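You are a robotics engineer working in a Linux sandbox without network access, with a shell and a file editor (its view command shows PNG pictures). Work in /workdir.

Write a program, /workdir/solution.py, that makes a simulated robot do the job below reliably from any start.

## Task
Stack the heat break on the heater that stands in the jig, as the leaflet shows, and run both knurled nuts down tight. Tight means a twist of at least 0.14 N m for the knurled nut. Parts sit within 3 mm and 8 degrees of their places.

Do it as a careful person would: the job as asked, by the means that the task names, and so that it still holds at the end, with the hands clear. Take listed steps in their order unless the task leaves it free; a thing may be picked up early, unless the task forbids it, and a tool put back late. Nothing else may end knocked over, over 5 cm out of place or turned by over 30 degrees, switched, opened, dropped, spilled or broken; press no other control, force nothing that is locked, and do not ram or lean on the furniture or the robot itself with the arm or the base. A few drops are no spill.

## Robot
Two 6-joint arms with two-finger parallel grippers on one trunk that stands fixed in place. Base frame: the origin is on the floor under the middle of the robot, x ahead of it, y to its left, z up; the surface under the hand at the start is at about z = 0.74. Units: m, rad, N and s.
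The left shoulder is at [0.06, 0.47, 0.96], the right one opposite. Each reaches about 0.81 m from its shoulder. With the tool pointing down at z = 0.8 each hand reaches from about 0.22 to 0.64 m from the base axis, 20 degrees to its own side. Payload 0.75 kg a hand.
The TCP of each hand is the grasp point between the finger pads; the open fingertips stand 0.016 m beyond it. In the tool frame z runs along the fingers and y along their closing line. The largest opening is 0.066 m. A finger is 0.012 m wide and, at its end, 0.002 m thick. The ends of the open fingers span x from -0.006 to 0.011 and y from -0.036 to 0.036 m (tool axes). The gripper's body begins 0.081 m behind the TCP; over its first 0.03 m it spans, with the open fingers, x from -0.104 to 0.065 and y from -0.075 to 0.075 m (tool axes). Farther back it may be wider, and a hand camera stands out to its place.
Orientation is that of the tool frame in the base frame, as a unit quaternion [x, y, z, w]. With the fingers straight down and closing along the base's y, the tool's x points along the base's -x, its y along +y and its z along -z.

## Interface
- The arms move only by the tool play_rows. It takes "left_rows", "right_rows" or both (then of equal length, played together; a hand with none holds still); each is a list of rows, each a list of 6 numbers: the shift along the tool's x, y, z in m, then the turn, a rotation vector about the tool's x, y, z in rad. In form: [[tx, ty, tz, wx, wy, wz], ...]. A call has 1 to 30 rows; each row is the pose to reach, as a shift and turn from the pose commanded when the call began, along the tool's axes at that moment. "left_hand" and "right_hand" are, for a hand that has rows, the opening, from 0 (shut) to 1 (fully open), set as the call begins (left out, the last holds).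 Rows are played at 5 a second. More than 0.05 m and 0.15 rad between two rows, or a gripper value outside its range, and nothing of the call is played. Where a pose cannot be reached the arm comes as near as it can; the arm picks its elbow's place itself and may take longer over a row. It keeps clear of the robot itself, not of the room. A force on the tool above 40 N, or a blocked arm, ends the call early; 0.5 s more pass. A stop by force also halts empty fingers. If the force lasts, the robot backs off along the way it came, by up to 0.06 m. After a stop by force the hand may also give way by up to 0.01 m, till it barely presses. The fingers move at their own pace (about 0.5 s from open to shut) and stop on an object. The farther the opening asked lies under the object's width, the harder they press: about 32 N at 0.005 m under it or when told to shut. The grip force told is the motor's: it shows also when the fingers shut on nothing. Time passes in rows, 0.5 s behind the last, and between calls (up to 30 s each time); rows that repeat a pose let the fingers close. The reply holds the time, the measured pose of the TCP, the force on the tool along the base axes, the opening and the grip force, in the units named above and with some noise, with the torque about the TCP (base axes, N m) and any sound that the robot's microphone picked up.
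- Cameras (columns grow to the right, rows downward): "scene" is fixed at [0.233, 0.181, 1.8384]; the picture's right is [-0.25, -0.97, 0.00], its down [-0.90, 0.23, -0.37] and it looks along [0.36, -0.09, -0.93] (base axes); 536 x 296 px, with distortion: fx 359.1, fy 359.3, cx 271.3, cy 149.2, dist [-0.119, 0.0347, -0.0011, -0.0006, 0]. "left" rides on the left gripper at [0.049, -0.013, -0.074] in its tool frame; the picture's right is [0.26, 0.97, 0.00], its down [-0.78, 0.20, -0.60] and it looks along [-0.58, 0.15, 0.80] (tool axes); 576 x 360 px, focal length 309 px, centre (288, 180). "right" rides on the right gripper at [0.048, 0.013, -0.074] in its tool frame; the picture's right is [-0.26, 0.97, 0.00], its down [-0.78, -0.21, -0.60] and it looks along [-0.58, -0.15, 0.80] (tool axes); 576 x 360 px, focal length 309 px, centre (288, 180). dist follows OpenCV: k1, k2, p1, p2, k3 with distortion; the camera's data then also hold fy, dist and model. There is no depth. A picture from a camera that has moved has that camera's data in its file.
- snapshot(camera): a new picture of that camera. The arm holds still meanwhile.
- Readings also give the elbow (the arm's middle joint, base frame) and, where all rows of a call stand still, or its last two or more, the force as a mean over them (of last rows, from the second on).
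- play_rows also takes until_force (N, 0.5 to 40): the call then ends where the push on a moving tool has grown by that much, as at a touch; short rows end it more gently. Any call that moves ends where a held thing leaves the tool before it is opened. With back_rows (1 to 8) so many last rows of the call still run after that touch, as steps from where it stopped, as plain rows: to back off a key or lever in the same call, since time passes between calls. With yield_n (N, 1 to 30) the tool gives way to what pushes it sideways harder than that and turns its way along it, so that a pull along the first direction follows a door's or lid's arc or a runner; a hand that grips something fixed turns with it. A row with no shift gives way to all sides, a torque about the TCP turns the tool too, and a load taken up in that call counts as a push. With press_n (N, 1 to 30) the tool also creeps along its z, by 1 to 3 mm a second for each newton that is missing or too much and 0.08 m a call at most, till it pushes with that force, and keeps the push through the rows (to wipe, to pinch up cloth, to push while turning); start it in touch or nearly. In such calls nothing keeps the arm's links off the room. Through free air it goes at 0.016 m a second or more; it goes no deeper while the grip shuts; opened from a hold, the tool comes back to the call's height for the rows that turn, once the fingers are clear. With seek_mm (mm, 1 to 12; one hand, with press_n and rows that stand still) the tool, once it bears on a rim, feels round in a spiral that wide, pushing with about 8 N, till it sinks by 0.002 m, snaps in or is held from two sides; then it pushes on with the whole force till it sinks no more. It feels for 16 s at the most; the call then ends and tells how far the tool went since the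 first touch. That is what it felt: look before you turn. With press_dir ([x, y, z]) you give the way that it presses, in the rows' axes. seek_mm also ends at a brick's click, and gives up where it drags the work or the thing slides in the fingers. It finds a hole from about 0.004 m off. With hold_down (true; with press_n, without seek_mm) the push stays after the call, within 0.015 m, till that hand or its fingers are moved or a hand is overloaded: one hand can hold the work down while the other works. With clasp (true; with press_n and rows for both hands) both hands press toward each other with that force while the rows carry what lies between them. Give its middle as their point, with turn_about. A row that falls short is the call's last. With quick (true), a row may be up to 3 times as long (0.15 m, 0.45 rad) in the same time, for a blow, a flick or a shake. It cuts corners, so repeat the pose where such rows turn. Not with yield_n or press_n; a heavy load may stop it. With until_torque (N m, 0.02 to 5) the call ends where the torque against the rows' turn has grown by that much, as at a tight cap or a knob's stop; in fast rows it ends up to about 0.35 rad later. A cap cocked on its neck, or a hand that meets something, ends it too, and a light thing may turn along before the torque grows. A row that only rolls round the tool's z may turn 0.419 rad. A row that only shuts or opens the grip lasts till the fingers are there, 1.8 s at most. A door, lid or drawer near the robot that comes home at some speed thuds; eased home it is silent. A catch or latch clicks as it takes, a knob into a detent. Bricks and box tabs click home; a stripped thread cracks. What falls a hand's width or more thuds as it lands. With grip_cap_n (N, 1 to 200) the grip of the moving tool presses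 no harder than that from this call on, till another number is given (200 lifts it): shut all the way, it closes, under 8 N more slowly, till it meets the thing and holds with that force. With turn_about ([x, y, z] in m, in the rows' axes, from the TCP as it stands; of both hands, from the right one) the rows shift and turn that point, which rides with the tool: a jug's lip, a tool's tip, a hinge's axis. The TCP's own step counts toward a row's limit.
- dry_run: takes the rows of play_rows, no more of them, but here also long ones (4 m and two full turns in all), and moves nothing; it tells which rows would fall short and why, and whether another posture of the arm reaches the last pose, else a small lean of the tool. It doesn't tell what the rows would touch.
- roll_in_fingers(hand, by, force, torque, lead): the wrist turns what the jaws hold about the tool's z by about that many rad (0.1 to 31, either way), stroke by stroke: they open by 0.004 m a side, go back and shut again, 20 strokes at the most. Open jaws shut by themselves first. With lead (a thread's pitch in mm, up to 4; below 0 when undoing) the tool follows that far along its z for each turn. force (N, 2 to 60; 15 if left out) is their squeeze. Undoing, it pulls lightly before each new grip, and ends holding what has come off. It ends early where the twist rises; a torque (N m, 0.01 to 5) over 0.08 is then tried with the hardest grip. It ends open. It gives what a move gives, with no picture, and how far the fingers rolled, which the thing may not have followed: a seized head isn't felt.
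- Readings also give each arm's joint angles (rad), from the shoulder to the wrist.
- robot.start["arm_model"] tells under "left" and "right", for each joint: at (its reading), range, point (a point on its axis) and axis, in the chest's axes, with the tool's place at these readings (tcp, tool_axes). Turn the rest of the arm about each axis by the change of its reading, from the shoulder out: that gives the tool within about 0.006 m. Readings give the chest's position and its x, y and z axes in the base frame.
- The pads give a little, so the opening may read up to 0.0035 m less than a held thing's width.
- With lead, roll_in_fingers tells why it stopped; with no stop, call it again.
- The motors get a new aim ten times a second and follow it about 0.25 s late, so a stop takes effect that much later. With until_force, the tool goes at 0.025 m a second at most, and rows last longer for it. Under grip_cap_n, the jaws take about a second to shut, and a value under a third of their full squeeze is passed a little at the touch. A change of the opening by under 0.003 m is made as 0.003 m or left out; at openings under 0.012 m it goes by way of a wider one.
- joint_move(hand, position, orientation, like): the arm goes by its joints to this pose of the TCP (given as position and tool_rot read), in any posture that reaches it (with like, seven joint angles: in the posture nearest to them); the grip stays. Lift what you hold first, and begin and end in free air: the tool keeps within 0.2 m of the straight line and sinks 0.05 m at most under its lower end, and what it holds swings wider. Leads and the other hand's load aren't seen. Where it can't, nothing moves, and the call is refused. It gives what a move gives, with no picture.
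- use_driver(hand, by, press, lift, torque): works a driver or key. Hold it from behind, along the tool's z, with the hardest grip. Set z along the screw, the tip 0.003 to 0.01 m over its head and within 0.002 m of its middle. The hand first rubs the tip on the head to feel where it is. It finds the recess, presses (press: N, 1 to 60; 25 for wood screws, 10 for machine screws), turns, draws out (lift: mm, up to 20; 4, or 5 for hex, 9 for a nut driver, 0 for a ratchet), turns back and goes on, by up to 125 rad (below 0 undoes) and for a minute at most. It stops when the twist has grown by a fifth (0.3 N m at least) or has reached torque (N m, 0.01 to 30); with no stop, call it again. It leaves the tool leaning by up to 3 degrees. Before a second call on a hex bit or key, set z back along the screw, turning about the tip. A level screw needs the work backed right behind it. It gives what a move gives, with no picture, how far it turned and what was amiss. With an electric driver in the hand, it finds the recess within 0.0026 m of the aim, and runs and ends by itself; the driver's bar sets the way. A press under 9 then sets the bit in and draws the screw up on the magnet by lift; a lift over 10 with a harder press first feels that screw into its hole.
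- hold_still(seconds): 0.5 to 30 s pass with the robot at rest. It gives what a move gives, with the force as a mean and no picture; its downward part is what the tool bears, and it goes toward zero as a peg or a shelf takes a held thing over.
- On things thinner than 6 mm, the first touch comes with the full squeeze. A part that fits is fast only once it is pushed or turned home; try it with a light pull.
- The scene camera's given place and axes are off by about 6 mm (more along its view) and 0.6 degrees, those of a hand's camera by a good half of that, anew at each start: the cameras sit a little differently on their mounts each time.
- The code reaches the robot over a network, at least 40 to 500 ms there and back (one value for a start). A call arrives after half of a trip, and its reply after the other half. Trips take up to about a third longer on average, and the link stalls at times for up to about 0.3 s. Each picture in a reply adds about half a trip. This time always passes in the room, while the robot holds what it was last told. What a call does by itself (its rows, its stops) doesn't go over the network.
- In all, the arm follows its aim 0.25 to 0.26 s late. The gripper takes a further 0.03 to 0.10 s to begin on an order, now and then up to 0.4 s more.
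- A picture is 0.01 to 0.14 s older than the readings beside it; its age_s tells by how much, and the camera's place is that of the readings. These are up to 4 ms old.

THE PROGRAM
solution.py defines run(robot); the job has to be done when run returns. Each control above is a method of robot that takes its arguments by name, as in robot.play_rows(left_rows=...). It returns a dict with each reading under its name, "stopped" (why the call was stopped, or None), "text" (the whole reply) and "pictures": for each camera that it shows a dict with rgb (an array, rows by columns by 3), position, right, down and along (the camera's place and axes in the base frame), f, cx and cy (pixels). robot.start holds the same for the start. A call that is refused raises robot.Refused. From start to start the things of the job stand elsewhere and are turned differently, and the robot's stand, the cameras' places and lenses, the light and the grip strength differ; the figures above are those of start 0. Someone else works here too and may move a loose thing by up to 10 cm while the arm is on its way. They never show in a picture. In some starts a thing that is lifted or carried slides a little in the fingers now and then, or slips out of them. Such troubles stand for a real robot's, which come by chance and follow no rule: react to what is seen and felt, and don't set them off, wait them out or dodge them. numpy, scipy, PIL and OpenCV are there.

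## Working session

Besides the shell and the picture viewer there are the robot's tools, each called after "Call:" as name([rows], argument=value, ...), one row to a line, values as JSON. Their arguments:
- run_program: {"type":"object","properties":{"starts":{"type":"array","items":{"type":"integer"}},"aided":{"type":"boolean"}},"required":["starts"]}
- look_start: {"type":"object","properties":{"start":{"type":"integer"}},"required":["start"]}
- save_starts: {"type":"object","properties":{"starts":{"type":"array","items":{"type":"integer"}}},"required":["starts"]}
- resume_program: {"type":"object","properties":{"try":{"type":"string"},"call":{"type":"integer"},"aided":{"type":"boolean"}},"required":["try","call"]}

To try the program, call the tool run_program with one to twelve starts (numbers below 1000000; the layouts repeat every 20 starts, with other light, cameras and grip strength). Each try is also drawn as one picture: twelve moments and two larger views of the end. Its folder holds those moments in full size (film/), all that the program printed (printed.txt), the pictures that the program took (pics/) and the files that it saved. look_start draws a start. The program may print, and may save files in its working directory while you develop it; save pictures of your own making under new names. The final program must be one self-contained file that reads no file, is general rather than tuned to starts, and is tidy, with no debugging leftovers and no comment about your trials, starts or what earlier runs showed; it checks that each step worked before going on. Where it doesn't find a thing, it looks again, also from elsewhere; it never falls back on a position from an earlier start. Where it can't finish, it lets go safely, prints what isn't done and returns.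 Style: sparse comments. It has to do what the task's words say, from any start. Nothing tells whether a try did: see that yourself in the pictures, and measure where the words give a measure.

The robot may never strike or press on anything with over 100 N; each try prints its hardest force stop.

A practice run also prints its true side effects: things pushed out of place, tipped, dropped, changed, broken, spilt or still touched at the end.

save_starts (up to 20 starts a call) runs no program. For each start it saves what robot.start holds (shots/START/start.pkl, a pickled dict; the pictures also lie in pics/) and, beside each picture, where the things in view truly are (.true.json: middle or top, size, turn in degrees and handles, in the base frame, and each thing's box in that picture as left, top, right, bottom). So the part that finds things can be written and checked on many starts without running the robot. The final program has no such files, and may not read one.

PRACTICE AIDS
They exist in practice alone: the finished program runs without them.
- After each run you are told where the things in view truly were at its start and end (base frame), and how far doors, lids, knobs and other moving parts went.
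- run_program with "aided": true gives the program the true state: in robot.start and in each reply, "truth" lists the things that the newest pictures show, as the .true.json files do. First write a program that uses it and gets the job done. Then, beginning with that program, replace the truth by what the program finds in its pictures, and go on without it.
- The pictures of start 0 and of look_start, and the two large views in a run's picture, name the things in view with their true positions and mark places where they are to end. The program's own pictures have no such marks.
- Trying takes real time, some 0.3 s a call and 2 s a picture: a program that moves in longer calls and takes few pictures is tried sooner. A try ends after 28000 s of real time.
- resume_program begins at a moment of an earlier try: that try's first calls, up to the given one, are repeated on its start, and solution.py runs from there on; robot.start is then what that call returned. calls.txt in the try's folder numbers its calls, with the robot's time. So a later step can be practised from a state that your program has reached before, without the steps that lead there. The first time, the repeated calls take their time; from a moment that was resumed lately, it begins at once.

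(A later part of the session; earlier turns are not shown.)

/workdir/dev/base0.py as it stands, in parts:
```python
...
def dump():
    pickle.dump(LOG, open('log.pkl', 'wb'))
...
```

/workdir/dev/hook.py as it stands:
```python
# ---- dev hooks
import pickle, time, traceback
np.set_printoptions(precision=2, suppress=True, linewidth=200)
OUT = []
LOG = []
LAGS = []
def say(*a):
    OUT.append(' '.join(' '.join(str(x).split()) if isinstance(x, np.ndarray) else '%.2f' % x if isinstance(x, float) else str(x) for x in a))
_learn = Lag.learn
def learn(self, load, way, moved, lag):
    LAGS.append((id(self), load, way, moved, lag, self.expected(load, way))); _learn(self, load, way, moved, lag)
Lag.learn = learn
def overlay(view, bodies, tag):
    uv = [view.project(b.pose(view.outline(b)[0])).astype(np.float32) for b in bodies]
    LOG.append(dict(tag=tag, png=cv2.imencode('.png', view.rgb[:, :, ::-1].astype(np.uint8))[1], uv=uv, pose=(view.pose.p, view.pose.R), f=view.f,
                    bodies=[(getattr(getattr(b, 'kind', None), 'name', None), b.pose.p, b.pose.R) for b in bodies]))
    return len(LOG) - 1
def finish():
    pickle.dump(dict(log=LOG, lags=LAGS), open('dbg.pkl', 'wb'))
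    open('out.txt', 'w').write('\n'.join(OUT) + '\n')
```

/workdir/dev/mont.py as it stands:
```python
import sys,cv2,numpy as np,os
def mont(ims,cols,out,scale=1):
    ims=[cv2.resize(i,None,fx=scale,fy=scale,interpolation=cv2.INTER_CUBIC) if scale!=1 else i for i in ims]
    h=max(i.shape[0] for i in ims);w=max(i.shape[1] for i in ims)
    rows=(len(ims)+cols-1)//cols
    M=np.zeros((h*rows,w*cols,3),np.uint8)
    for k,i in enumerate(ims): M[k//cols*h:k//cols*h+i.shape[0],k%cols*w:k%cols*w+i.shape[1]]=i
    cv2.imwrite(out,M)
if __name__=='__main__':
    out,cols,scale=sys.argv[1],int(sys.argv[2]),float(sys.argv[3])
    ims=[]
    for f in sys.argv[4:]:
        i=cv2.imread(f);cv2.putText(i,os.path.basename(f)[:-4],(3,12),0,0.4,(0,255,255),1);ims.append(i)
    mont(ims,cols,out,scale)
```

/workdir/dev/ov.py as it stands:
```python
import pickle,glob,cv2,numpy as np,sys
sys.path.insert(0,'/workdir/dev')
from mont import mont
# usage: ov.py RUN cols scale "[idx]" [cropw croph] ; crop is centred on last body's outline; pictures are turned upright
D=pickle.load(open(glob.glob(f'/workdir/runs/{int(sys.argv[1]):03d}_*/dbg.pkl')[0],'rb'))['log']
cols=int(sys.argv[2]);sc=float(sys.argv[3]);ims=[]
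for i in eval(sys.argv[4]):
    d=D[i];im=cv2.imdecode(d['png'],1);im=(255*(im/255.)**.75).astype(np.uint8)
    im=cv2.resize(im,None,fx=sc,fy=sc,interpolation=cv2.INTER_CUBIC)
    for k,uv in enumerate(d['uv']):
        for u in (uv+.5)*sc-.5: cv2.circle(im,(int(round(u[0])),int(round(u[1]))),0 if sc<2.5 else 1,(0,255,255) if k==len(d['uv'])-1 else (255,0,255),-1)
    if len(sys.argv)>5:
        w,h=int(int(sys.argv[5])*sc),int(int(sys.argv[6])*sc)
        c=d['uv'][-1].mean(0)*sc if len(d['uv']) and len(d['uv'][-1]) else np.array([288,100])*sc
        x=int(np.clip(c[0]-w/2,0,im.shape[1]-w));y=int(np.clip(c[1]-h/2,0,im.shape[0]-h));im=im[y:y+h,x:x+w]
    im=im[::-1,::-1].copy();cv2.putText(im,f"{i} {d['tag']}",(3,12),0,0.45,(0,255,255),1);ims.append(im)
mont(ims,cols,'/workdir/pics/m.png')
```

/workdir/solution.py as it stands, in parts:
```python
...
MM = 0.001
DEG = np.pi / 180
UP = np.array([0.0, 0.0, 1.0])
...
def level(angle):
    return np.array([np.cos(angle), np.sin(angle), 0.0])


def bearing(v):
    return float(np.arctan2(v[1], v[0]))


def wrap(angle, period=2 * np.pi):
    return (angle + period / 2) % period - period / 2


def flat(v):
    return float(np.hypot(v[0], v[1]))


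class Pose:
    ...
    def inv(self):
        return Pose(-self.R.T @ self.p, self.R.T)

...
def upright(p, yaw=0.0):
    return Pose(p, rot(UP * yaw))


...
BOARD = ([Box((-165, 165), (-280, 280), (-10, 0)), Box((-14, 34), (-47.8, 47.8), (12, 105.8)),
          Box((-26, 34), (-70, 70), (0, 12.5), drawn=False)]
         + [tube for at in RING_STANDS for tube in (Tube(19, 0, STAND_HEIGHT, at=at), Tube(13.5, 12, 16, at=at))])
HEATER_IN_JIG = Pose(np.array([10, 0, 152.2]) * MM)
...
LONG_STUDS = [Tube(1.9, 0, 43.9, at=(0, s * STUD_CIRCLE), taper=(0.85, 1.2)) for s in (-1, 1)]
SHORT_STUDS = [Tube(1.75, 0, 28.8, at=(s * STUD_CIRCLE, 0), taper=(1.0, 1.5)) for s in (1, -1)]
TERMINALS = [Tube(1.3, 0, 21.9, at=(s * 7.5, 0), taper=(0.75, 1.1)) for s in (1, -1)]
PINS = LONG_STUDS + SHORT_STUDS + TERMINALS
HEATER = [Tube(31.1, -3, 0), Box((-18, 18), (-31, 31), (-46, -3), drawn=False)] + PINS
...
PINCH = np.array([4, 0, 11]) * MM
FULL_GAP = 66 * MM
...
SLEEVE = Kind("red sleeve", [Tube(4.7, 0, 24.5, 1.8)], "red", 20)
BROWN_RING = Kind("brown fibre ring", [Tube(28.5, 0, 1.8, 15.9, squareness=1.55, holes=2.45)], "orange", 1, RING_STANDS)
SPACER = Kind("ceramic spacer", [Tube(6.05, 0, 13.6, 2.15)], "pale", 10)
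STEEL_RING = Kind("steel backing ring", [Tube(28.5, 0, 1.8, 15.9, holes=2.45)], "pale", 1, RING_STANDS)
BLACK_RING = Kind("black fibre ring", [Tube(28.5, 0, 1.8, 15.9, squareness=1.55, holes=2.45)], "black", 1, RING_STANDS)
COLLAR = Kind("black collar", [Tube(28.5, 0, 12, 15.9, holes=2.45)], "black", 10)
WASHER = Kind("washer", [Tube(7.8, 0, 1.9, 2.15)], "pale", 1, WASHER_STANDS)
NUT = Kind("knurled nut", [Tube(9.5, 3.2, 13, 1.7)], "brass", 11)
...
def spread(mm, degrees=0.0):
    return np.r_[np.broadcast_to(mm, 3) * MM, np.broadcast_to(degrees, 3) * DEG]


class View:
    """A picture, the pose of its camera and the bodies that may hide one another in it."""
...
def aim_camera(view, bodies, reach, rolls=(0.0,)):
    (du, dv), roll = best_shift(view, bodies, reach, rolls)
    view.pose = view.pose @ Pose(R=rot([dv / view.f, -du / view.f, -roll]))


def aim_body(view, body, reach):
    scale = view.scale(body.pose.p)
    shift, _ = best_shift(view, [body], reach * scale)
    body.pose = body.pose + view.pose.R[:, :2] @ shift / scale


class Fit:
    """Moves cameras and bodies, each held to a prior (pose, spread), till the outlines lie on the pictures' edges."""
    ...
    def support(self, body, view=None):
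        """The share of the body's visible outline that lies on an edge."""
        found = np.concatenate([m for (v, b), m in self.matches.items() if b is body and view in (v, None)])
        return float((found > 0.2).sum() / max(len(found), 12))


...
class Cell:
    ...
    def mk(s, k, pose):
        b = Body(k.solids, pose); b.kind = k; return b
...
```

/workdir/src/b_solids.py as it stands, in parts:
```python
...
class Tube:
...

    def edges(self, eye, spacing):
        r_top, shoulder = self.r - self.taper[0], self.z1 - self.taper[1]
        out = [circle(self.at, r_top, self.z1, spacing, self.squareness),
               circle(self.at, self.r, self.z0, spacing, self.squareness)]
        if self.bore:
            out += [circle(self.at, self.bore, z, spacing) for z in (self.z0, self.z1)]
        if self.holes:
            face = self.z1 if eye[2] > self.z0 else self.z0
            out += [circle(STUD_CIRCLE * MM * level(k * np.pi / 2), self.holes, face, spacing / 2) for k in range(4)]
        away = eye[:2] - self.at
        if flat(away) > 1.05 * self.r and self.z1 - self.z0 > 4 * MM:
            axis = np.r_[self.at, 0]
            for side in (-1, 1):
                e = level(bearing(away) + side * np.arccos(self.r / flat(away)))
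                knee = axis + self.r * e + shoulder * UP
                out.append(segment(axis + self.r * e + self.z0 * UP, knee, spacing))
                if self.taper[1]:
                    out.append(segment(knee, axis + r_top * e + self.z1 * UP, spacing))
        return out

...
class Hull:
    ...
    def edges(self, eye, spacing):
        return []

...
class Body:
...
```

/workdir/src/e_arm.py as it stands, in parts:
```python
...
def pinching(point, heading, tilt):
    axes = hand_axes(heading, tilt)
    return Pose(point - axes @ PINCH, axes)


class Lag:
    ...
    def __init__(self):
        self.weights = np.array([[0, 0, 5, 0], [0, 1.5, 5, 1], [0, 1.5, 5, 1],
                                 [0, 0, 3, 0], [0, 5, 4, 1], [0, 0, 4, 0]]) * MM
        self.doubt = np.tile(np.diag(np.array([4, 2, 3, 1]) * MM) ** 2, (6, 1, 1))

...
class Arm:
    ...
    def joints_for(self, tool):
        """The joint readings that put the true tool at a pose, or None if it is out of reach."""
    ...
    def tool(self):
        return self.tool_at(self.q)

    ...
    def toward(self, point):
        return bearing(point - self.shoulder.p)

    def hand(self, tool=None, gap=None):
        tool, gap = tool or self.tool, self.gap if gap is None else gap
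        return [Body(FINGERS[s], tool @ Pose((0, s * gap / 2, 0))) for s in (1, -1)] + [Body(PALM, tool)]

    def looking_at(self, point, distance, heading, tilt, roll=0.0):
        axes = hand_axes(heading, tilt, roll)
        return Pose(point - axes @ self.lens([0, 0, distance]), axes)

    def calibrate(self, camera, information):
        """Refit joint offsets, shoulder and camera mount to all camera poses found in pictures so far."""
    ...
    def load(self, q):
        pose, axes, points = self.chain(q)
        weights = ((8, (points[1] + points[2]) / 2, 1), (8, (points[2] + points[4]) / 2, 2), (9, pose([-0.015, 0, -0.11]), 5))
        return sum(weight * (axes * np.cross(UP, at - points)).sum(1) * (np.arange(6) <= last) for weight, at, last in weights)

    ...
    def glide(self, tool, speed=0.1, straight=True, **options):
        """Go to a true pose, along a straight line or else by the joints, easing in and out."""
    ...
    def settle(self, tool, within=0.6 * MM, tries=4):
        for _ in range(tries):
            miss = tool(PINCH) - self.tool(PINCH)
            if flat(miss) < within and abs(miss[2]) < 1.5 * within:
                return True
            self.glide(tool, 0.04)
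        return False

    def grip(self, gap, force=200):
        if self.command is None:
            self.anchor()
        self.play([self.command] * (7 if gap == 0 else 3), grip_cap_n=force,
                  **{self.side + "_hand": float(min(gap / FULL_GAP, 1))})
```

View /workdir/runs/010_start1/film.png

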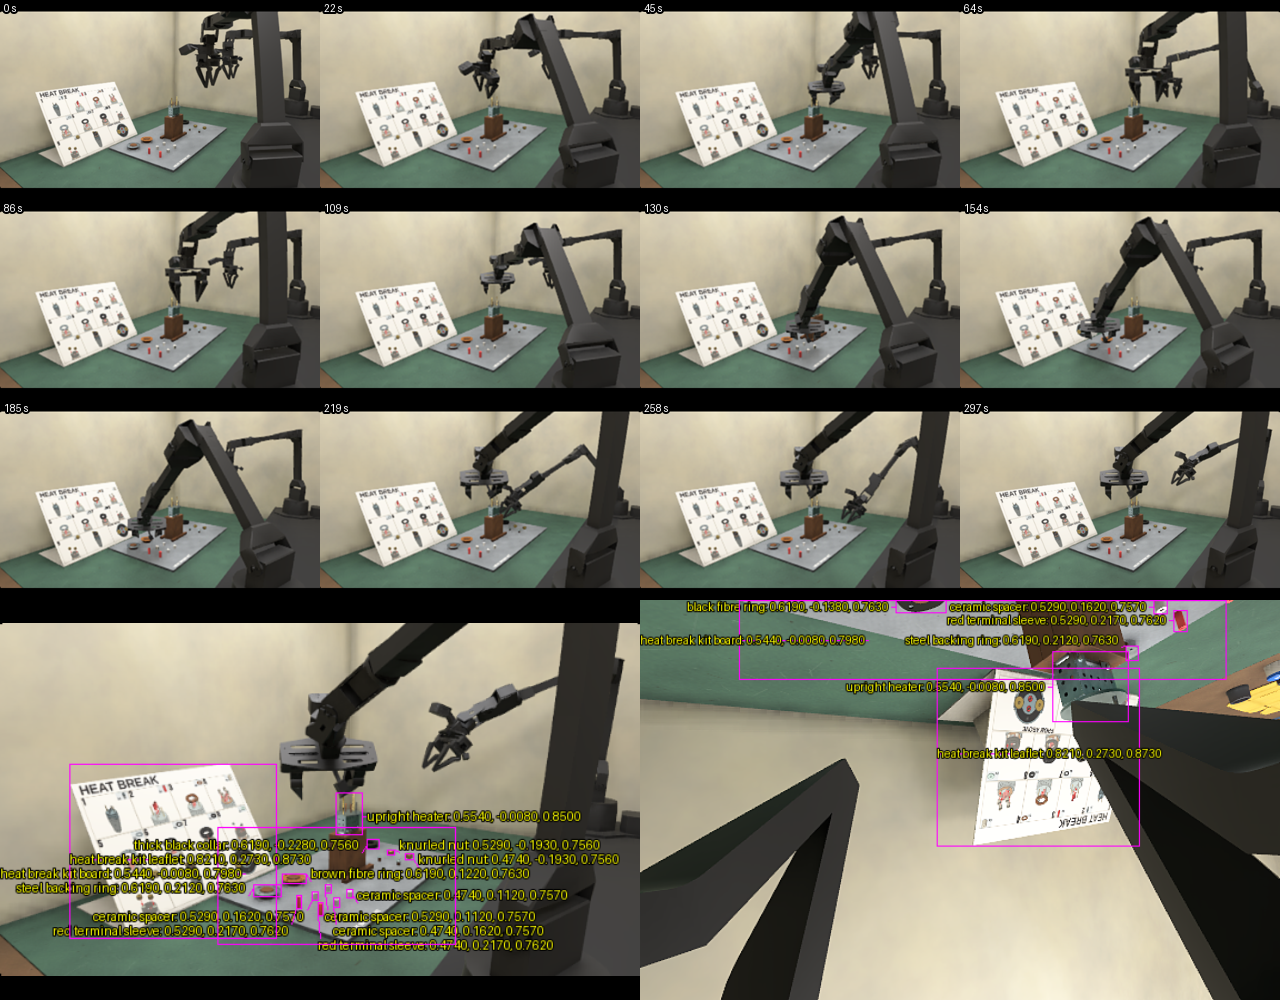

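```bash
cd /workdir && cat >> dev/hook.py <<'EOF'
import io, base64, zlib
CALLS = [0]
CHECK = {}
class Counted:
    def __init__(s, robot): s._r = robot; s.start = robot.start; s.Refused = robot.Refused; s.truth = None
    def __getattr__(s, n):
        f = getattr(s._r, n)
        def g(**k):
            CALLS[0] += 1
            r = f(**k)
            if r.get('truth'): s.truth = r['truth']
            t = r.get('text', '')
            if n != 'snapshot':
                extra = [l for l in t.split('\n') if l and not l.startswith(('left_', 'right_', 'time_s', 'chest'))]
                if r.get('stopped') or any('sound' in l or 'heard' in l for l in extra): say('  !call', CALLS[0], n, r.get('stopped'), '|'.join(extra)[:400])
            return r
        return g
class Pk(pickle.Pickler):
    def persistent_id(s, o):
        if isinstance(o, Counted): return 'robot'
        if isinstance(o, type) and globals().get(o.__name__) is o and o.__module__ == __name__: return o.__name__
        if isinstance(o, (Kind, Tube)):
            for k, v in globals().items():
                if v is o: return k
            if o in PINS: return 'PINS[%d]' % PINS.index(o)
def checkpoint(obj, tag):
    b = io.BytesIO(); Pk(b).dump(obj); CHECK[CALLS[0]] = b.getvalue(); say('CHECK', CALLS[0], tag)
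def restore(robot):
    if 'STATE' not in globals(): return None
    class U(pickle.Unpickler):
        def persistent_load(s, k): return robot if k == 'robot' else eval(k)
    CALLS[0] = STATE[0]
    return U(io.BytesIO(zlib.decompress(base64.b64decode(STATE[1])))).load()
def finish():
    pickle.dump(dict(log=LOG, lags=LAGS, check=CHECK, extra=globals().get('EXTRA')), open('dbg.pkl', 'wb'))
    open('out.txt', 'w').write('\n'.join(OUT) + '\n')
def run(robot):
    try: main(Counted(robot))
    except Exception: say(traceback.format_exc())
    finish()
EOF
cat > dev/mk.py <<'EOF'
import sys,glob,pickle,base64,zlib
# usage: mk.py experiment.py [RUNFOLDER CALL]
s=''.join(open(f).read() for f in sorted(glob.glob('/workdir/src/[a-y]_*.py')))+open('/workdir/dev/hook.py').read()+open(sys.argv[1]).read()
if len(sys.argv)>2:
    c=pickle.load(open(glob.glob(f'/workdir/runs/{sys.argv[2]}*/dbg.pkl')[0],'rb'))['check'][int(sys.argv[3])]
    s+='\nSTATE=(%s,%r)\n'%(sys.argv[3],base64.b64encode(zlib.compress(c)))
open('/workdir/solution.py','w').write(s)
compile(s,'s','exec')
EOF
python3 - <<'EOF'
import re
p='/workdir/src/b_solids.py'; s=open(p).read()
s=s.replace('''    def edges(self, eye, spacing):
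        return []

''','''    def edges(self, eye, spacing):
        return []

    def distance(self, points):
        return (points @ self.planes[:, :3].T + self.planes[:, 3]).max(1).min()

''')
open(p,'w').write(s)
p='/workdir/src/e_arm.py'; s=open(p).read()
s=s.replace('''    def looking_at(''','''    def clearance(self, tool, gap, points):
        return min(hull.distance(body.pose.inv()(points)) for body in self.hand(tool, gap) for hull in body.solids)

    def looking_at(''')
open(p,'w').write(s)
EOF
cat > dev/cell0.py <<'EOF'
TILT = 45 * DEG
class Part(Body):
    def __init__(s, kind, pose):
        super().__init__(kind.solids, pose); s.kind = kind; s.arm = None; s.grasp = None; s.seated = False
class Cell:
    def __init__(s, robot):
        s.robot = robot
        s.arms = [Arm(robot, side, s.read) for side in ('left', 'right')]
        s.board = Body(BOARD, Pose([.544, -.008, .75])); s.heater = Body(HEATER, s.board.pose @ HEATER_IN_JIG)
        P = lambda k, x, y, z=0: Part(k, s.board.pose @ Pose(np.array([x, y, z]) * MM))
        s.parts = [P(SLEEVE, -70, 225), P(SLEEVE, -15, 225), P(BROWN_RING, 75, 130, 12), P(SPACER, -70, 170), P(SPACER, -70, 120), P(SPACER, -15, 170), P(SPACER, -15, 120),
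                   P(STEEL_RING, 75, 220, 12), P(BLACK_RING, 75, -130, 12), P(COLLAR, 75, -220), P(WASHER, -70, -120, 12), P(WASHER, -15, -120, 12), P(NUT, -70, -185), P(NUT, -15, -185)]
    def read(s, r):
        for a in s.arms: a.read(r)
        for p in s.parts:
            if p.arm: p.pose = p.arm.tool @ p.grasp
    def view(s, a):
        r = s.robot.snapshot(camera=a.side)
        return View(r['pictures'][a.side], a.camera, [s.board, s.heater] + s.parts + [b for x in s.arms for b in x.hand()[:2 if x is a else 3]])
    def sight(s, a):
        v = s.view(a); B = [s.board, s.heater] + s.parts; p0 = v.pose
        n = len(a.sightings)
        aim_camera(v, B, 50 if n == 0 else 24, np.arange(-6, 7) * DEG if n == 0 else np.arange(-2, 3) * DEG)
        f = Fit([v], B, {v: (v.pose, spread(15, 4))}, (6, 4, 2.5, 1.5, 1, .7))
        d = v.pose - p0
        a.calibrate(v.pose, f.information)
        d2 = v.pose - a.camera
        say('sight', overlay(v, B, 'sight'), f.support(s.board), f.support(s.heater), d[:3] / MM, d[3:] / DEG, 'after', d2[:3] / MM, d2[3:] / DEG)
    def survey(s, a):
        own = s.board.pose([0, -a.sign * 0.17, 0]); H = s.heater.pose([0, 0, 0.015])
        for pt, d, h, t, r in ((s.board.pose([0, -a.sign * .08, 0]), .45, 0, 0, 0), (own, .3, 0, -5, 35), (own, .3, 0, -5, -35), (own, .36, 10, 25, 140), (H, .24, 10, 60, 130), (own, .4, 0, 0, 0), (H, .25, 0, 15, 0), (H, .18, 0, 38, 0), (own, .4, 0, 0, 0)):
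            T = a.looking_at(pt, d, a.toward(pt) + a.sign * h * DEG, t * DEG, a.sign * r * DEG)
            if a.joints_for(T) is None: say('skip', d, h, t, r); continue
            a.glide(T, 0.15, False); s.sight(a)
        say(a.errors / MM)
    def obstacles(s, but=None):
        return np.vstack([b.pose(b.edges(b.pose.p + [.3, 0, .3], 3 * MM)[0]) for b in [s.board, s.heater] + s.parts if b is not but])
    def other(s, a): return s.arms[a is s.arms[0]]
    def watch(s, a):
        H = s.heater.pose([0, 0, .03])
        T = a.looking_at(H, .2, a.toward(H) + a.sign * 22 * DEG, 30 * DEG)
        if np.linalg.norm(T.p - a.tool.p) > .01:
            if a.gap < .06: a.grip(FULL_GAP)
            a.glide(T, .15, False)
    def porch(s, a):
        H = s.heater.pose.p; h = a.toward(H)
        return pinching(H + UP * .09 - level(h + a.sign * 25 * DEG) * .11, h, TILT)
    def plan(s, part, a):
        pt = part.pose([0, 0, part.kind.grip_height]); obst = s.obstacles(part)
        gap = min(part.kind.width + 14 * MM, FULL_GAP); best = []
        for h in a.toward(pt) + np.arange(-60, 61, 4) * DEG:
            T = pinching(pt, h, TILT); path = [T + T.R[:, 2] * -d for d in (0, .02, .07)]
            qs = [a.joints_for(x) for x in path + [T + UP * .04]]
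            if any(q is None for q in qs): continue
            cl = min(a.clearance(x, gap, obst) for x in path)
            cost = max(0, 1 - cl / (10 * MM)) * 10 + max(0, .3 - min(q[4] for q in qs)) * 10 + abs(h - a.toward(s.heater.pose.p)) * .3
            if part.kind.is_ring: cost += abs(wrap(h - part.pose.yaw - 45 * DEG, 90 * DEG)) * 15
            best.append((cost, h, cl, min(q[4] for q in qs)))
        cost, h, cl, q5 = min(best); say('plan', part.kind.name, h / DEG, 'clear', cl / MM, 'q5', q5)
        return h, gap
    def measure(s, part, views, sp, tag, aim=0, widths=(4, 2.5, 1.5, 1, .7), anchors=None):
        p0 = part.pose; v0 = [v.pose for v in views]
        B = anchors if anchors is not None else [s.board] + [p for p in s.parts if p is not part]
        pri = {v: (v.pose, spread(.6, .12)) for v in views}
        if B: Fit(views, B, pri)
        if aim:
            for v in views: aim_body(v, part, aim)
        f = Fit(views, B + [part], {**(pri if B else {}), part: (p0, sp)}, widths)
        d = part.pose - p0
        sd = np.sqrt(np.diag(np.linalg.inv(f.information + f.stiffness)))[f.columns[part]]
        say(' ', tag, [overlay(v, B + [part], tag) for v in views], 'sup', np.array([f.support(part, v) for v in views]), 'd', d[:3] / MM, d[3:] / DEG, 'sd', sd[:3] / MM, sd[3:] / DEG, 'cam', *[(v.pose - x)[:3] / MM for v, x in zip(views, v0)])
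        return f
    def tell(s, part):
        t = s.robot.truth
        if t:
            t = t['things'] if isinstance(t, dict) else t
            c = part.pose([0, 0, part.kind.height / 2]); x = min(t, key=lambda x: np.linalg.norm(np.array(x.get('centre', [0, 0, 0])) - c))
            say('    truth', x['name'], (np.array(x['centre']) - c) / MM, 'yaw', x['yaw'], 'tilt', x['tilt'], 'est lean', part.pose.lean / DEG, 'yaw', part.pose.yaw / DEG)
    def pick(s, part, a, force=15):
        h, gap = s.plan(part, a); k = part.kind
        grasp = lambda: pinching(part.pose([0, 0, k.grip_height]), h, TILT)
        a.glide(s.porch(a), .15, False)
        T = grasp(); look = T + T.R[:, 2] * -.07
        a.glide(look + UP * .06, .15, False, **{a.side + '_hand': 1.0}); a.glide(look, .1)
        s.measure(part, [s.view(a)], spread((1, 1, .1), (0, 0, 3 * k.is_ring)), 'look')
        T = grasp(); a.glide(T + T.R[:, 2] * -.012, .06, **{a.side + '_hand': gap / FULL_GAP}); a.settle(T, 1 * MM)
        say('  at pick', (a.tool(PINCH) - T(PINCH)) / MM, (a.tool - T)[3:] / DEG)
        s.measure(part, [s.view(a)], spread((1, 1, .1), (0, 0, 3 * k.is_ring)), 'at')
        a.grip(0, force); say('  gap', a.gap / MM, a.reply[a.side + '_grip_force'], (a.tool(PINCH) - T(PINCH)) / MM)
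        part.arm, part.grasp = a, a.tool.inv() @ part.pose
        a.glide(T + UP * .04, .05)
        s.measure(part, [s.view(a)], spread(1.5, (4, 4, 3 * k.is_ring)), 'lifted', anchors=[]); s.tell(part)
        part.grasp = a.tool.inv() @ part.pose
        a.glide(look + UP * .08, .15, False); a.glide(s.porch(a), .15, False)
    def stack(s): return [s.heater] + [p for p in s.parts if p.seated]
    def hold_at(s, part, pin, z, heading):
        """tool pose that holds the part upright with its foot at height z over the plate"""
        H = s.heater.pose; at = np.r_[pin.at if pin else (0, 0), z]
        T = H @ upright(at) @ part.grasp.inv()
        turn = heading - bearing(T.R[:, 2])
        if part.kind.is_ring: turn -= wrap(turn, np.pi / 2)
        return H @ upright(at, turn) @ part.grasp.inv()
    def inspect(s, part, tag, sp=1.5):
        a = part.arm
        f = s.measure(part, [s.view(a), s.view(s.other(a))], spread(sp, (4, 4, 3 * part.kind.is_ring)), tag, anchors=s.stack()); s.tell(part)
        part.grasp = a.tool.inv() @ part.pose
    def off(s, part, pin):
        P = s.heater.pose.inv() @ part.pose
        return np.r_[(P.p - np.r_[pin.at if pin else (0, 0), 0]) / MM, P.lean / DEG, wrap(P.yaw, np.pi / 2) / DEG * part.kind.is_ring]
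    def place(s, part, pin, seat):
        a = part.arm; k = part.kind; top = (pin or LONG_STUDS[0]).z1; obst = s.obstacles(part); gap = min(k.width + 7 * MM, FULL_GAP)
        best = []; h0 = a.toward(s.heater.pose.p)
        for dh in [0] if k.is_ring else np.arange(-24, 25, 6) * DEG:
            if a.joints_for(s.hold_at(part, pin, .06, h0 + dh) + level(h0) * .01) is None: continue
            z = top
            while z > seat + 1.4 * MM and min(a.clearance(s.hold_at(part, pin, z - MM, h0 + dh), g, obst) for g in (gap, k.width)) > 1.5 * MM: z -= MM
            best.append((z + abs(dh) * .008, z, h0 + dh))
        _, low, h = min(best); say('place', k.name, h / DEG, 'low', low / MM, 'top', top / MM)
        a.glide(s.hold_at(part, pin, .058, h), .12)
        a.glide(s.hold_at(part, pin, top + 7 * MM, h), .05)
        s.inspect(part, 'hover'); say('  off', s.off(part, pin))
        for i in range(6):
            a.glide(s.hold_at(part, pin, top + 3 * MM, h), .03); o = s.off(part, pin); say('  off', o)
            if flat(o) < .5: break
        s.inspect(part, 'near', .7); say('  off', s.off(part, pin))
        if k is NUT: return h
        a.glide(s.hold_at(part, pin, max(top - 4 * MM, low), h), .01); say('  in', s.off(part, pin), np.array(a.reply[a.side + '_ft_force']))
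        s.inspect(part, 'in', .7); say('  off', s.off(part, pin))
        a.glide(s.hold_at(part, pin, low, h), .02); say('  low', s.off(part, pin), np.array(a.reply[a.side + '_ft_force']))
        s.inspect(part, 'low', .7); say('  off', s.off(part, pin))
        up = s.hold_at(part, pin, .065, h)
        part.arm = None; a.grip(gap)
        part.pose = s.heater.pose @ upright(np.r_[pin.at if pin else (0, 0), seat])
        a.glide(up, .05); a.glide(s.porch(a), .12)
        s.measure(part, [s.view(s.other(a))], spread((.5, .5, 1), (2, 2, 1 * k.is_ring)), 'seated', anchors=s.stack()); s.tell(part)
        part.seated = True
STEPS = [(0, TERMINALS[0], 0), (0, TERMINALS[1], 0), (0, None, 0), (0, LONG_STUDS[0], 2), (0, SHORT_STUDS[0], 2), (0, SHORT_STUDS[1], 2), (0, LONG_STUDS[1], 2), (0, None, 16),
         (1, None, 18), (1, None, 20), (1, LONG_STUDS[1], 32), (1, LONG_STUDS[0], 32), (1, LONG_STUDS[1], 34), (1, LONG_STUDS[0], 34)]
EOF
cat > dev/e8m.py <<'EOF'
def main(robot):
    c = restore(robot)
    if not c:
        c = Cell(robot)
        for a in c.arms: c.survey(a)
        checkpoint(c, 'surveyed')
    for part, (i, pin, seat) in list(zip(c.parts, STEPS))[:4]:
        if part.seated: continue
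        a = c.arms[i]
        c.watch(c.other(a))
        c.pick(part, a); checkpoint(c, 'picked')
        c.place(part, pin, seat * MM); checkpoint(c, 'placed')
EOF
python3 - <<'EOF'
p='/workdir/src/e_arm.py'; s=open(p).read()
s=s.replace('''[[0, 0, 5, 0], [0, 1.5, 5, 1], [0, 1.5, 5, 1],
                                 [0, 0, 3, 0], [0, 5, 4, 1], [0, 0, 4, 0]]''','''[[0, 0, 5, 0], [0, 2.5, 4, 1.1], [0, 2, 4, 1],
                                 [0, 1, 3, 0], [0, 7, 2, 1], [0, 0, 4, 0]]''')
open(p,'w').write(s)
EOF
cat dev/cell0.py dev/e8m.py > dev/e8.py; python3 dev/mk.py dev/e8.py
```

```text
(no output)
```

Call:
run_program(starts=[1], aided=true)

```text
start 1: the program ran to its end; ended at 269 s after 155 calls; force stops 0; side effects: hb spacer3 is still touched; picture: runs/011_start1/film.png
truly, at the start (base frame, m): brown fibre ring middle [0.619, 0.122, 0.763], turned -90.0 degrees; steel backing ring middle [0.619, 0.212, 0.763], turned -90.0 degrees; black fibre ring middle [0.619, -0.138, 0.763], turned -90.0 degrees; thick black collar middle [0.619, -0.228, 0.756], turned -90.0 degrees; ceramic spacer middle [0.529, 0.112, 0.757], turned -90.0 degrees; ceramic spacer middle [0.529, 0.162, 0.757], turned -90.0 degrees; ceramic spacer middle [0.474, 0.112, 0.757], turned -90.0 degrees; ceramic spacer middle [0.474, 0.162, 0.757], turned -90.0 degrees; red terminal sleeve middle [0.529, 0.217, 0.762], turned -90.0 degrees; wide washer middle [0.529, -0.128, 0.763], turned -90.0 degrees; red terminal sleeve middle [0.474, 0.217, 0.762], turned -90.0 degrees; wide washer middle [0.474, -0.128, 0.763], turned -90.0 degrees; knurled nut middle [0.529, -0.193, 0.756], turned -90.0 degrees; knurled nut middle [0.474, -0.193, 0.756],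 turned -90.0 degrees; upright heater middle [0.554, -0.008, 0.85], turned -90.0 degrees; heat break kit board middle [0.544, -0.008, 0.798], turned -90.0 degrees
truly, at the end (base frame, m): brown fibre ring middle [0.554, -0.007, 0.903], turned -90.0 degrees; steel backing ring middle [0.619, 0.212, 0.763], turned -90.0 degrees; thick black collar middle [0.619, -0.228, 0.756], turned -90.0 degrees; ceramic spacer middle [0.529, 0.112, 0.757], turned -90.0 degrees; ceramic spacer middle [0.529, 0.162, 0.757], turned -90.0 degrees; ceramic spacer middle [0.474, 0.112, 0.757], turned -90.0 degrees; ceramic spacer middle [0.516, 0.095, 0.992], turned -81.0 degrees; red terminal sleeve middle [0.546, -0.007, 0.914], turned -66.0 degrees; wide washer middle [0.529, -0.128, 0.763], turned -90.0 degrees; red terminal sleeve middle [0.561, -0.007, 0.914], turned -97.0 degrees; wide washer middle [0.474, -0.128, 0.763], turned -90.0 degrees; knurled nut middle [0.529, -0.193, 0.756], turned -90.0 degrees; knurled nut middle [0.474, -0.193, 0.756], turned -90.0 degrees; upright heater middle [0.554, -0.008, 0.85], turned -90.0 degrees; heat break kit board middle [0.544, -0.008, 0.798], turned -90.0 degrees; heat break kit leaflet middle [0.821, 0.273, 0.873], turned -88.0 degrees
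```

```bash
cd /workdir && sed -n '21,200p' runs/011_start1/out.txt
```

```text
CHECK 42 surveyed
plan red sleeve -47.43 clear 27.40 q5 0.33
  look [18] sup [0.97] d [ 0.17 -0.23 -0.03] [-0. -0. 0.] sd [0.19 0.18 0.1 ] [0. 0. 0.] cam [0.47 0.01 0.05]
  at pick [ 0.03 0.4 -0.09] [-0.08 0.2 -0.02]
  at [19] sup [0.96] d [-0.01 -0.03 -0.02] [-0. -0. -0.] sd [0.18 0.15 0.08] [0. 0. 0.] cam [0.04 0.31 0.06]
  gap 8.50 20.50 [ 0.23 -0.59 0.04]
  lifted [20] sup [0.94] d [-0.25 0.11 0.52] [-0.75 -1.11 0. ] sd [0.23 0.19 0.16] [0.43 0.59 0. ] cam [0. 0. 0.]
    truth red terminal sleeve [ 0.37 -0.17 0.16] yaw -84.00 tilt 2 est lean 1.34 yaw 0.27
CHECK 56 picked
place red sleeve -62.06 low 11.90 top 21.90
  hover [21, 22] sup [0.98 0.87] d [-0.25 -0.46 -0.03] [ 0.23 0.25 -0. ] sd [0.08 0.11 0.08] [0.42 0.38 0. ] cam [-0.11 -0.48 -0.19] [-0.11 0.12 -0.18]
    truth red terminal sleeve [-0.21 0.13 -0.16] yaw -98.00 tilt 3 est lean 0.60 yaw -14.49
  off [-0.38 -1.04 26.71 0.6 -0. ]
  off [-0.97 -0.96 23.9 0.52 -0. ]
  off [ 0.35 -0.69 25.03 0.28 -0. ]
  off [ 1.47 -0.49 26.8 0.16 -0. ]
  off [-0.6 0.13 24.81 0.49 -0. ]
  off [ 1.09 0.51 25.6 0.67 -0. ]
  off [-0.92 0.65 21.75 0.31 -0. ]
  near [23, 24] sup [0.95 0.87] d [0.12 0.39 0.06] [ 0.22 0.32 -0. ] sd [0.08 0.1 0.08] [0.42 0.39 0. ] cam [-0.3 0.07 0.09] [-0.06 0.07 -0.23]
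    truth red terminal sleeve [ 0.19 0.06 -0.27] yaw -98.00 tilt 3 est lean 0.69 yaw -14.38
  off [-0.8 1.04 21.82 0.69 -0. ]
  in [ 0.01 -0.54 18.98 0.19 -0. ] [ 9.5 -7.4 0.4]
  in [25, 26] sup [0.94 0.86] d [ 0.06 -0.04 0.13] [-0.61 -0.56 0. ] sd [0.08 0.1 0.08] [0.41 0.37 0. ] cam [-0.06 -0.07 -0.01] [-0.18 0.11 -0.18]
    truth red terminal sleeve [ 0.57 -0.58 -0.56] yaw -98.00 tilt 2 est lean 1.02 yaw -14.60
  off [ 0.07 -0.58 19.11 1.02 -0. ]
  low [ 0.31 0.17 12.6 0.19 -0. ] [-7.4 6.6 -1.7]
  low [27, 28] sup [0.94 0.83] d [-0.25 0.06 -0.15] [ 0.31 0.3 -0. ] sd [0.08 0.1 0.08] [0.43 0.39 0. ] cam [-0.52 -0.15 -0.05] [-0.03 0.15 -0.15]
    truth red terminal sleeve [ 0.35 -0.21 0.11] yaw -98.00 tilt 3 est lean 0.43 yaw -14.15
  off [ 0.07 0.24 12.45 0.43 -0. ]
  seated [29] sup [0.97] d [-0.07 0.39 0.29] [ 0.86 -0.88 -0. ] sd [0.31 0.4 0.35] [1.05 0.85 0. ] cam [-0.01 0.11 -0.08]
    truth red terminal sleeve [ 0.76 -0.21 -0.74] yaw -98.00 tilt 0 est lean 1.23 yaw -0.00
CHECK 78 placed
plan red sleeve -48.34 clear 27.11 q5 0.36
  look [30] sup [1.] d [ 0.15 -0.2 -0.03] [-0. -0. 0.] sd [0.18 0.17 0.1 ] [0. 0. 0.] cam [ 0.43 -0.15 0.04]
  at pick [-0.11 0.88 -1.05] [0.15 0.03 0. ]
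  at [31] sup [0.95] d [ 0.25 -0.16 0.01] [-0. -0. -0.] sd [0.17 0.15 0.08] [0. 0. 0.] cam [0.21 0.17 0.48]
  gap 8.60 21.90 [ 0.36 -0.32 -0.66]
  lifted [32] sup [0.95] d [-0.12 0.13 0.61] [-2.2 -2.66 0. ] sd [0.24 0.21 0.18] [0.44 0.63 0. ] cam [0. 0. 0.]
    truth red terminal sleeve [0.7 0.17 0.22] yaw -90.00 tilt 0 est lean 3.69 yaw 0.09
CHECK 90 picked
place red sleeve -26.06 low 11.90 top 21.90
  hover [33, 34] sup [0.92 0.93] d [-0.65 0.26 -1.06] [1.84 4.48 0. ] sd [0.12 0.07 0.09] [0.31 0.62 0. ] cam [-0.41 0.19 -0.84] [-0.07 0.06 -0.05]
    truth red terminal sleeve [ 0.37 -0.59 -0.02] yaw -67.00 tilt 3 est lean 4.59 yaw 22.38
  off [-0.79 -1.07 27.61 4.59 0. ]
  off [ 0.47 -0.48 25.7 0.11 0. ]
  off [-1.33 -0.95 25.51 0.31 0. ]
  off [ 0.56 0.47 24.72 0.18 0. ]
  off [-0.41 1.88 24.14 0.53 0. ]
  off [ 0.86 0.17 26.11 0.3 0. ]
  off [ 0.23 -0.13 25.79 0.2 0. ]
  near [35, 36] sup [0.95 1. ] d [ 0.42 -0.03 0.72] [-1.45 -3.85 0. ] sd [0.12 0.07 0.09] [0.29 0.53 0. ] cam [-0.26 0.18 -0.3 ] [-0.07 0.02 -0.11]
    truth red terminal sleeve [ 0.67 -0.19 0.08] yaw -67.00 tilt 2 est lean 4.18 yaw 22.40
  off [ 0.65 -0.16 26.51 4.18 0. ]
  in [ 0.72 0.2 17.79 0.02 0. ] [-7.9 8. -0.1]
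  in [37, 38] sup [0.97 1. ] d [-0.07 0.1 -0.02] [ 0.3 -0.12 0. ] sd [0.12 0.07 0.1 ] [0.29 0.55 0. ] cam [-0.6 0.31 -0.35] [-0.61 0.14 -0.15]
    truth red terminal sleeve [ 0.87 -0.23 -0.22] yaw -67.00 tilt 3 est lean 0.34 yaw 22.55
  off [ 0.65 0.3 17.77 0.34 0. ]
  low [-0.03 -0.17 10.65 0.14 0. ] [ 1.8 -0.4 1.4]
  low [39, 40] sup [0.93 1. ] d [ 0.2 0.08 -0.02] [ 0.2 -0.08 -0. ] sd [0.13 0.07 0.1 ] [0.3 0.56 0. ] cam [-0.38 0.38 -0.21] [-0.21 0.18 -0.05]
    truth red terminal sleeve [ 0.32 -0.86 -0.08] yaw -66.00 tilt 3 est lean 0.22 yaw 23.27
  off [ 0.17 -0.1 10.63 0.22 0. ]
  seated [41] sup [0.98] d [-0.01 0.21 0.28] [ 1.11 -1.06 0. ] sd [0.28 0.4 0.36] [1. 0.75 0. ] cam [-0.21 0.16 0.05]
    truth red terminal sleeve [ 0.73 0.03 -0.72] yaw -67.00 tilt 0 est lean 1.53 yaw 0.00
CHECK 112 placed
plan brown fibre ring -43.90 clear 13.05 q5 0.28
  look [42] sup [0.98] d [ 0.27 -0.13 0.05] [-0. -0. 0.19] sd [0.12 0.09 0.08] [0. 0. 0.2] cam [ 0.22 -0.23 0.01]
  at pick [ 0.52 -0.41 0.69] [-0.04 -0.17 -0.12]
  at [43] sup [0.96] d [-0.02 0.05 0.07] [-0. -0. -0.05] sd [0.11 0.06 0.05] [0. 0. 0.14] cam [0.5 0.14 0.15]
  gap 52.90 16.00 [ 1.14 -1.38 0.73]
  lifted [44] sup [0.99] d [ 0.17 -0.35 0.13] [ 0.07 -0.25 -0.19] sd [0.07 0.05 0.03] [0.05 0.05 0.13] cam [0. 0. 0.]
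    truth brown fibre ring [0.6 0.4 0.42] yaw -90.00 tilt 0 est lean 0.28 yaw -0.07
CHECK 124 picked
place brown fibre ring -44.06 low 6.90 top 43.90
  hover [45, 46] sup [0.99 0.98] d [-0.63 0.06 0.09] [ 0.12 -0.08 0.18] sd [0.08 0.05 0.06] [0.08 0.09 0.14] cam [-0.81 -0.14 0.11] [-0.35 0.33 0.04]
    truth brown fibre ring [ 0.65 -0.43 -0.81] yaw -90.00 tilt 0 est lean 0.19 yaw 0.11
  off [-0.66 -0.57 51.71 0.19 0.11]
  off [-0.1 -0.79 47.45 0.1 -0.16]
  off [-0.04 -0.5 45.93 0.23 -0.17]
  off [-0. -0.46 45.86 0.24 -0.16]
  near [47, 48] sup [0.98 0.98] d [0.03 0.16 0.26] [-0.03 0.05 -0.02] sd [0.07 0.05 0.05] [0.08 0.09 0.14] cam [-0.74 0.04 0.38] [-0.39 0.28 0.08]
    truth brown fibre ring [ 0.98 -0.71 -0.23] yaw -90.00 tilt 0 est lean 0.18 yaw -0.18
  off [ 0.03 -0.29 46.13 0.18 -0.18]
  in [ 0.51 -0. 40.35 0.23 -0.14] [ 0.6 -0.8 2.3]
  in [49, 50] sup [0.98 0.96] d [ 0.01 -0.19 -0.31] [ 0.02 -0.05 0.04] sd [0.07 0.05 0.05] [0.08 0.09 0.15] cam [-0.75 -0.11 0.05] [-0.4 0.25 0.04]
    truth brown fibre ring [ 0.48 -0.81 -0.13] yaw -90.00 tilt 0 est lean 0.28 yaw -0.10
  off [ 0.53 -0.19 40.03 0.28 -0.1 ]
  low [ 0.08 0.62 6.88 0.29 -0.04] [ 0.6 -1.1 1.7]
  low [51, 52] sup [0.97 0.83] d [-0.05 -0.05 0.02] [-0.08 0.15 -0.09] sd [0.07 0.05 0.04] [0.09 0.09 0.16] cam [-0.68 -0.18 0.08] [-0.34 0.29 -0.01]
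    truth brown fibre ring [-0.03 -0.56 0. ] yaw -90.00 tilt 0 est lean 0.12 yaw -0.14
  off [ 0.03 0.56 6.9 0.12 -0.14]
  seated [53] sup [0.97] d [-0.14 0.65 0.16] [-0. -0.04 -0.1 ] sd [0.21 0.31 0.24] [0.24 0.25 0.41] cam [ 0.23 -0.42 -0.05]
    truth brown fibre ring [ 0.14 0.35 -0.26] yaw -90.00 tilt 0 est lean 0.04 yaw -0.10
CHECK 143 placed
plan ceramic spacer -52.65 clear 23.03 q5 0.31
  look [54] sup [0.97] d [-0.13 0.12 -0. ] [-0. -0. -0.] sd [0.18 0.19 0.1 ] [0. 0. 0.] cam [ 0.28 0.44 -0.25]
  at pick [ 0.22 0.16 -0.11] [0.01 0.08 0.3 ]
  at [55] sup [0.78] d [-0.02 -0.11 0.03] [-0. -0. 0.] sd [0.3 0.29 0.09] [0. 0. 0.] cam [ 0.02 -0.19 0.14]
  gap 11.50 12.40 [ 0.06 -0.92 -0.8 ]
  lifted [56] sup [0.88] d [ 0.58 -1.12 -0.09] [-2.01 -2.11 -0. ] sd [0.27 0.26 0.12] [0.44 0.42 0. ] cam [0. 0. 0.]
    truth ceramic spacer [0.05 1.09 0.78] yaw -90.00 tilt 0 est lean 3.11 yaw -0.38
CHECK 155 picked
Traceback (most recent call last):
  File "solution.py", line 669, in run
    try: main(Counted(robot))
         ~~~~^^^^^^^^^^^^^^^^
  File "solution.py", line 821, in main
    c.place(part, pin, seat * MM); checkpoint(c, 'placed')
    ~~~~~~~^^^^^^^^^^^^^^^^^^^^^^
  File "solution.py", line 789, in place
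    _, low, h = min(best); say('place', k.name, h / DEG, 'low', low / MM, 'top', top / MM)
                ~~~^^^^^^
ValueError: min() iterable argument is empty
```

```bash
cd /workdir && python3 dev/ov.py 11 4 3 "[21,22,33,34,35,36,37,38,45,46,55,56]" 130 130
```

```text
(no output)
```

View /workdir/pics/m.png

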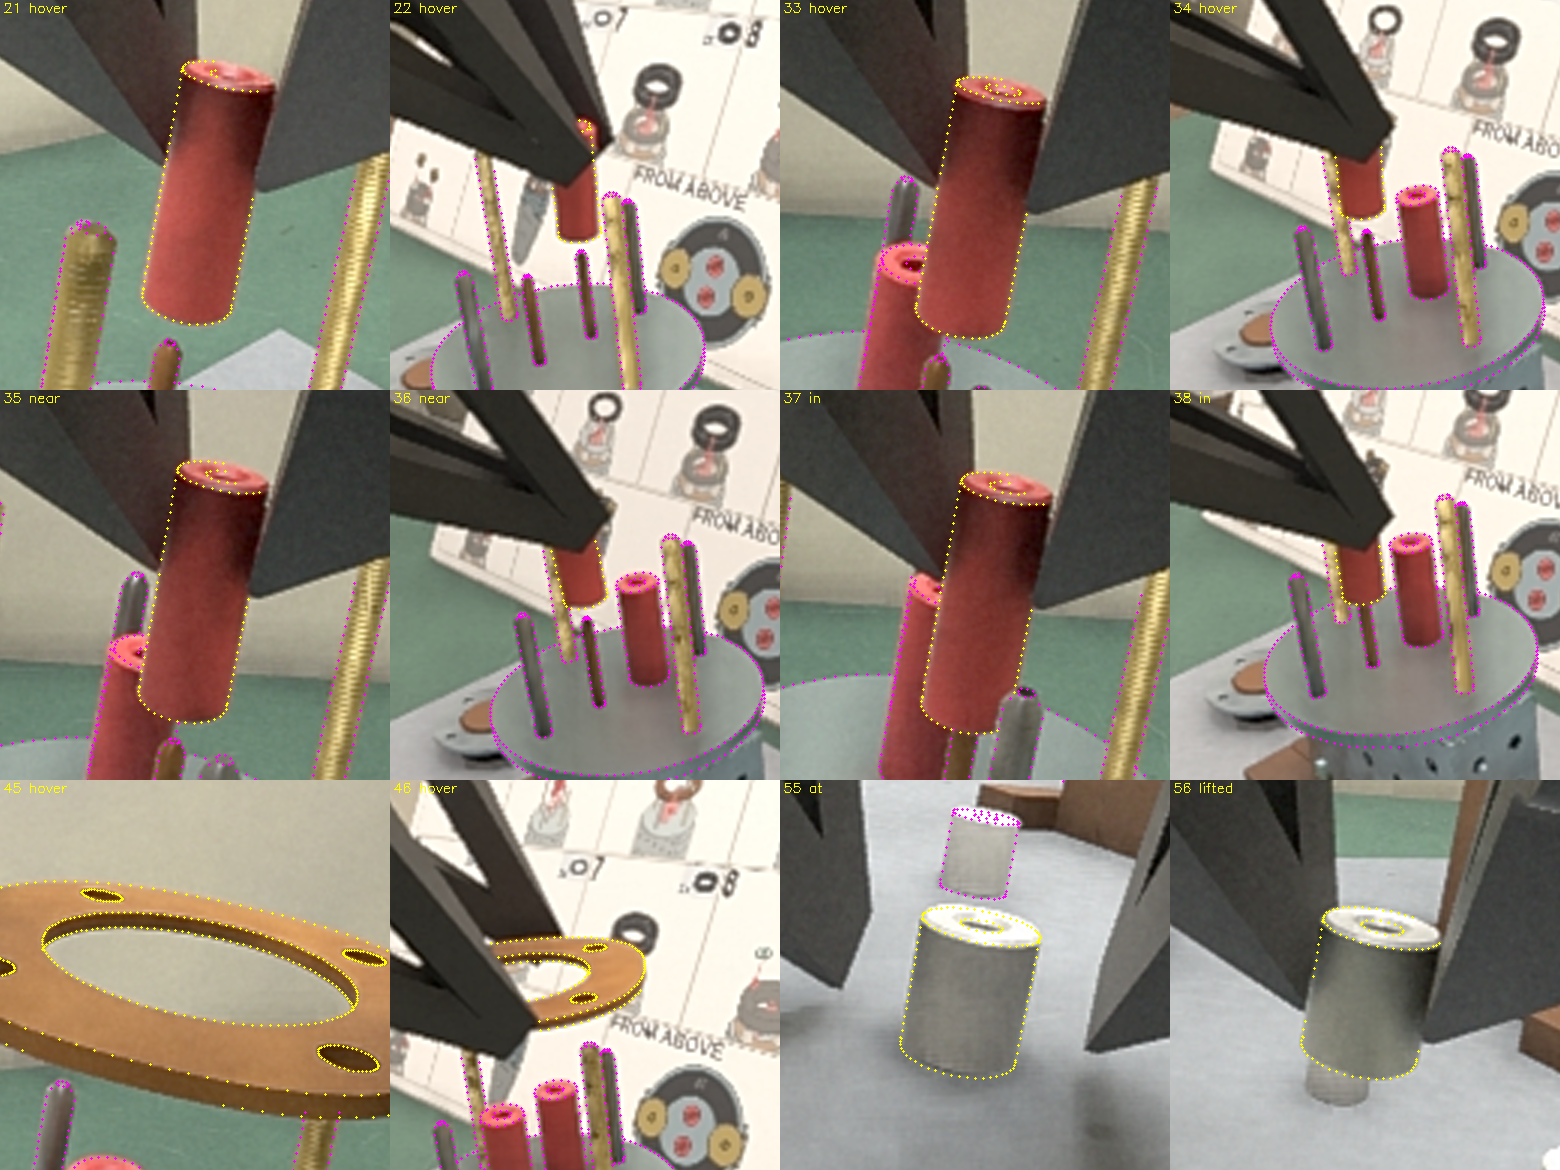

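```bash
cd /workdir && python3 - <<'EOF'
p='/workdir/dev/cell0.py'; s=open(p).read()
s=s.replace('TILT = 45','TILT = 48').replace('spread(1.5, (4, 4, 3 * k.is_ring))','spread(1.5, 3 if k.is_ring else (.3, .3, 0))').replace('spread(sp, (4, 4, 3 * part.kind.is_ring))','spread(sp, 3 if part.kind.is_ring else (.2, .2, 0))')
s=s.replace("        s.inspect(part, 'low', .7); say('  off', s.off(part, pin))\n","")
open(p,'w').write(s)
p='/workdir/dev/e8m.py'; s=open(p).read()
s=s.replace('[:4]','[:13]')
open(p,'w').write(s)
EOF
cat dev/cell0.py dev/e8m.py > dev/e8.py; python3 dev/mk.py dev/e8.py 011 143
```

```text
(no output)
```

Call:
resume_program(try="011_start1", call=143, aided=true)

```text
start 1: the program ran to its end; ended at 694 s after 284 calls; force stops 0; side effects: hb nut1 is still touched; picture: runs/012_start1/film.png
truly, at the start (base frame, m): brown fibre ring middle [0.619, 0.122, 0.763], turned -90.0 degrees; steel backing ring middle [0.619, 0.212, 0.763], turned -90.0 degrees; black fibre ring middle [0.619, -0.138, 0.763], turned -90.0 degrees; thick black collar middle [0.619, -0.228, 0.756], turned -90.0 degrees; ceramic spacer middle [0.529, 0.112, 0.757], turned -90.0 degrees; ceramic spacer middle [0.529, 0.162, 0.757], turned -90.0 degrees; ceramic spacer middle [0.474, 0.112, 0.757], turned -90.0 degrees; ceramic spacer middle [0.474, 0.162, 0.757], turned -90.0 degrees; red terminal sleeve middle [0.529, 0.217, 0.762], turned -90.0 degrees; wide washer middle [0.529, -0.128, 0.763], turned -90.0 degrees; red terminal sleeve middle [0.474, 0.217, 0.762], turned -90.0 degrees; wide washer middle [0.474, -0.128, 0.763], turned -90.0 degrees; knurled nut middle [0.529, -0.193, 0.756], turned -90.0 degrees; knurled nut middle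 [0.474, -0.193, 0.756], turned -90.0 degrees; upright heater middle [0.554, -0.008, 0.85], turned -90.0 degrees; heat break kit board middle [0.544, -0.008, 0.798], turned -90.0 degrees
truly, at the end (base frame, m): brown fibre ring middle [0.554, -0.007, 0.903], turned -90.0 degrees; steel backing ring middle [0.554, -0.007, 0.919], turned -90.0 degrees; black fibre ring middle [0.554, -0.008, 0.921], turned -90.0 degrees; thick black collar middle [0.555, -0.007, 0.927], turned -90.0 degrees; ceramic spacer middle [0.554, 0.015, 0.911], turned -80.0 degrees; ceramic spacer middle [0.532, -0.007, 0.911], turned -72.0 degrees; ceramic spacer middle [0.576, -0.008, 0.911], turned -77.0 degrees; red terminal sleeve middle [0.547, -0.007, 0.914], turned -66.0 degrees; wide washer middle [0.554, -0.03, 0.934], turned -103.0 degrees; red terminal sleeve middle [0.562, -0.007, 0.914], turned -97.0 degrees; wide washer middle [0.555, 0.015, 0.934], turned -107.0 degrees; knurled nut middle [0.529, -0.193, 0.756], turned -90.0 degrees; knurled nut middle [0.554, 0.015, 0.955], turned -93.0 degrees; upright heater middle [0.554, -0.007, 0.85], turned -90.0 degrees; heat break kit board middle [0.544, -0.008, 0.798], turned -90.0 degrees; heat break kit leaflet middle [0.821, 0.273, 0.873], turned -88.0 degrees
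```

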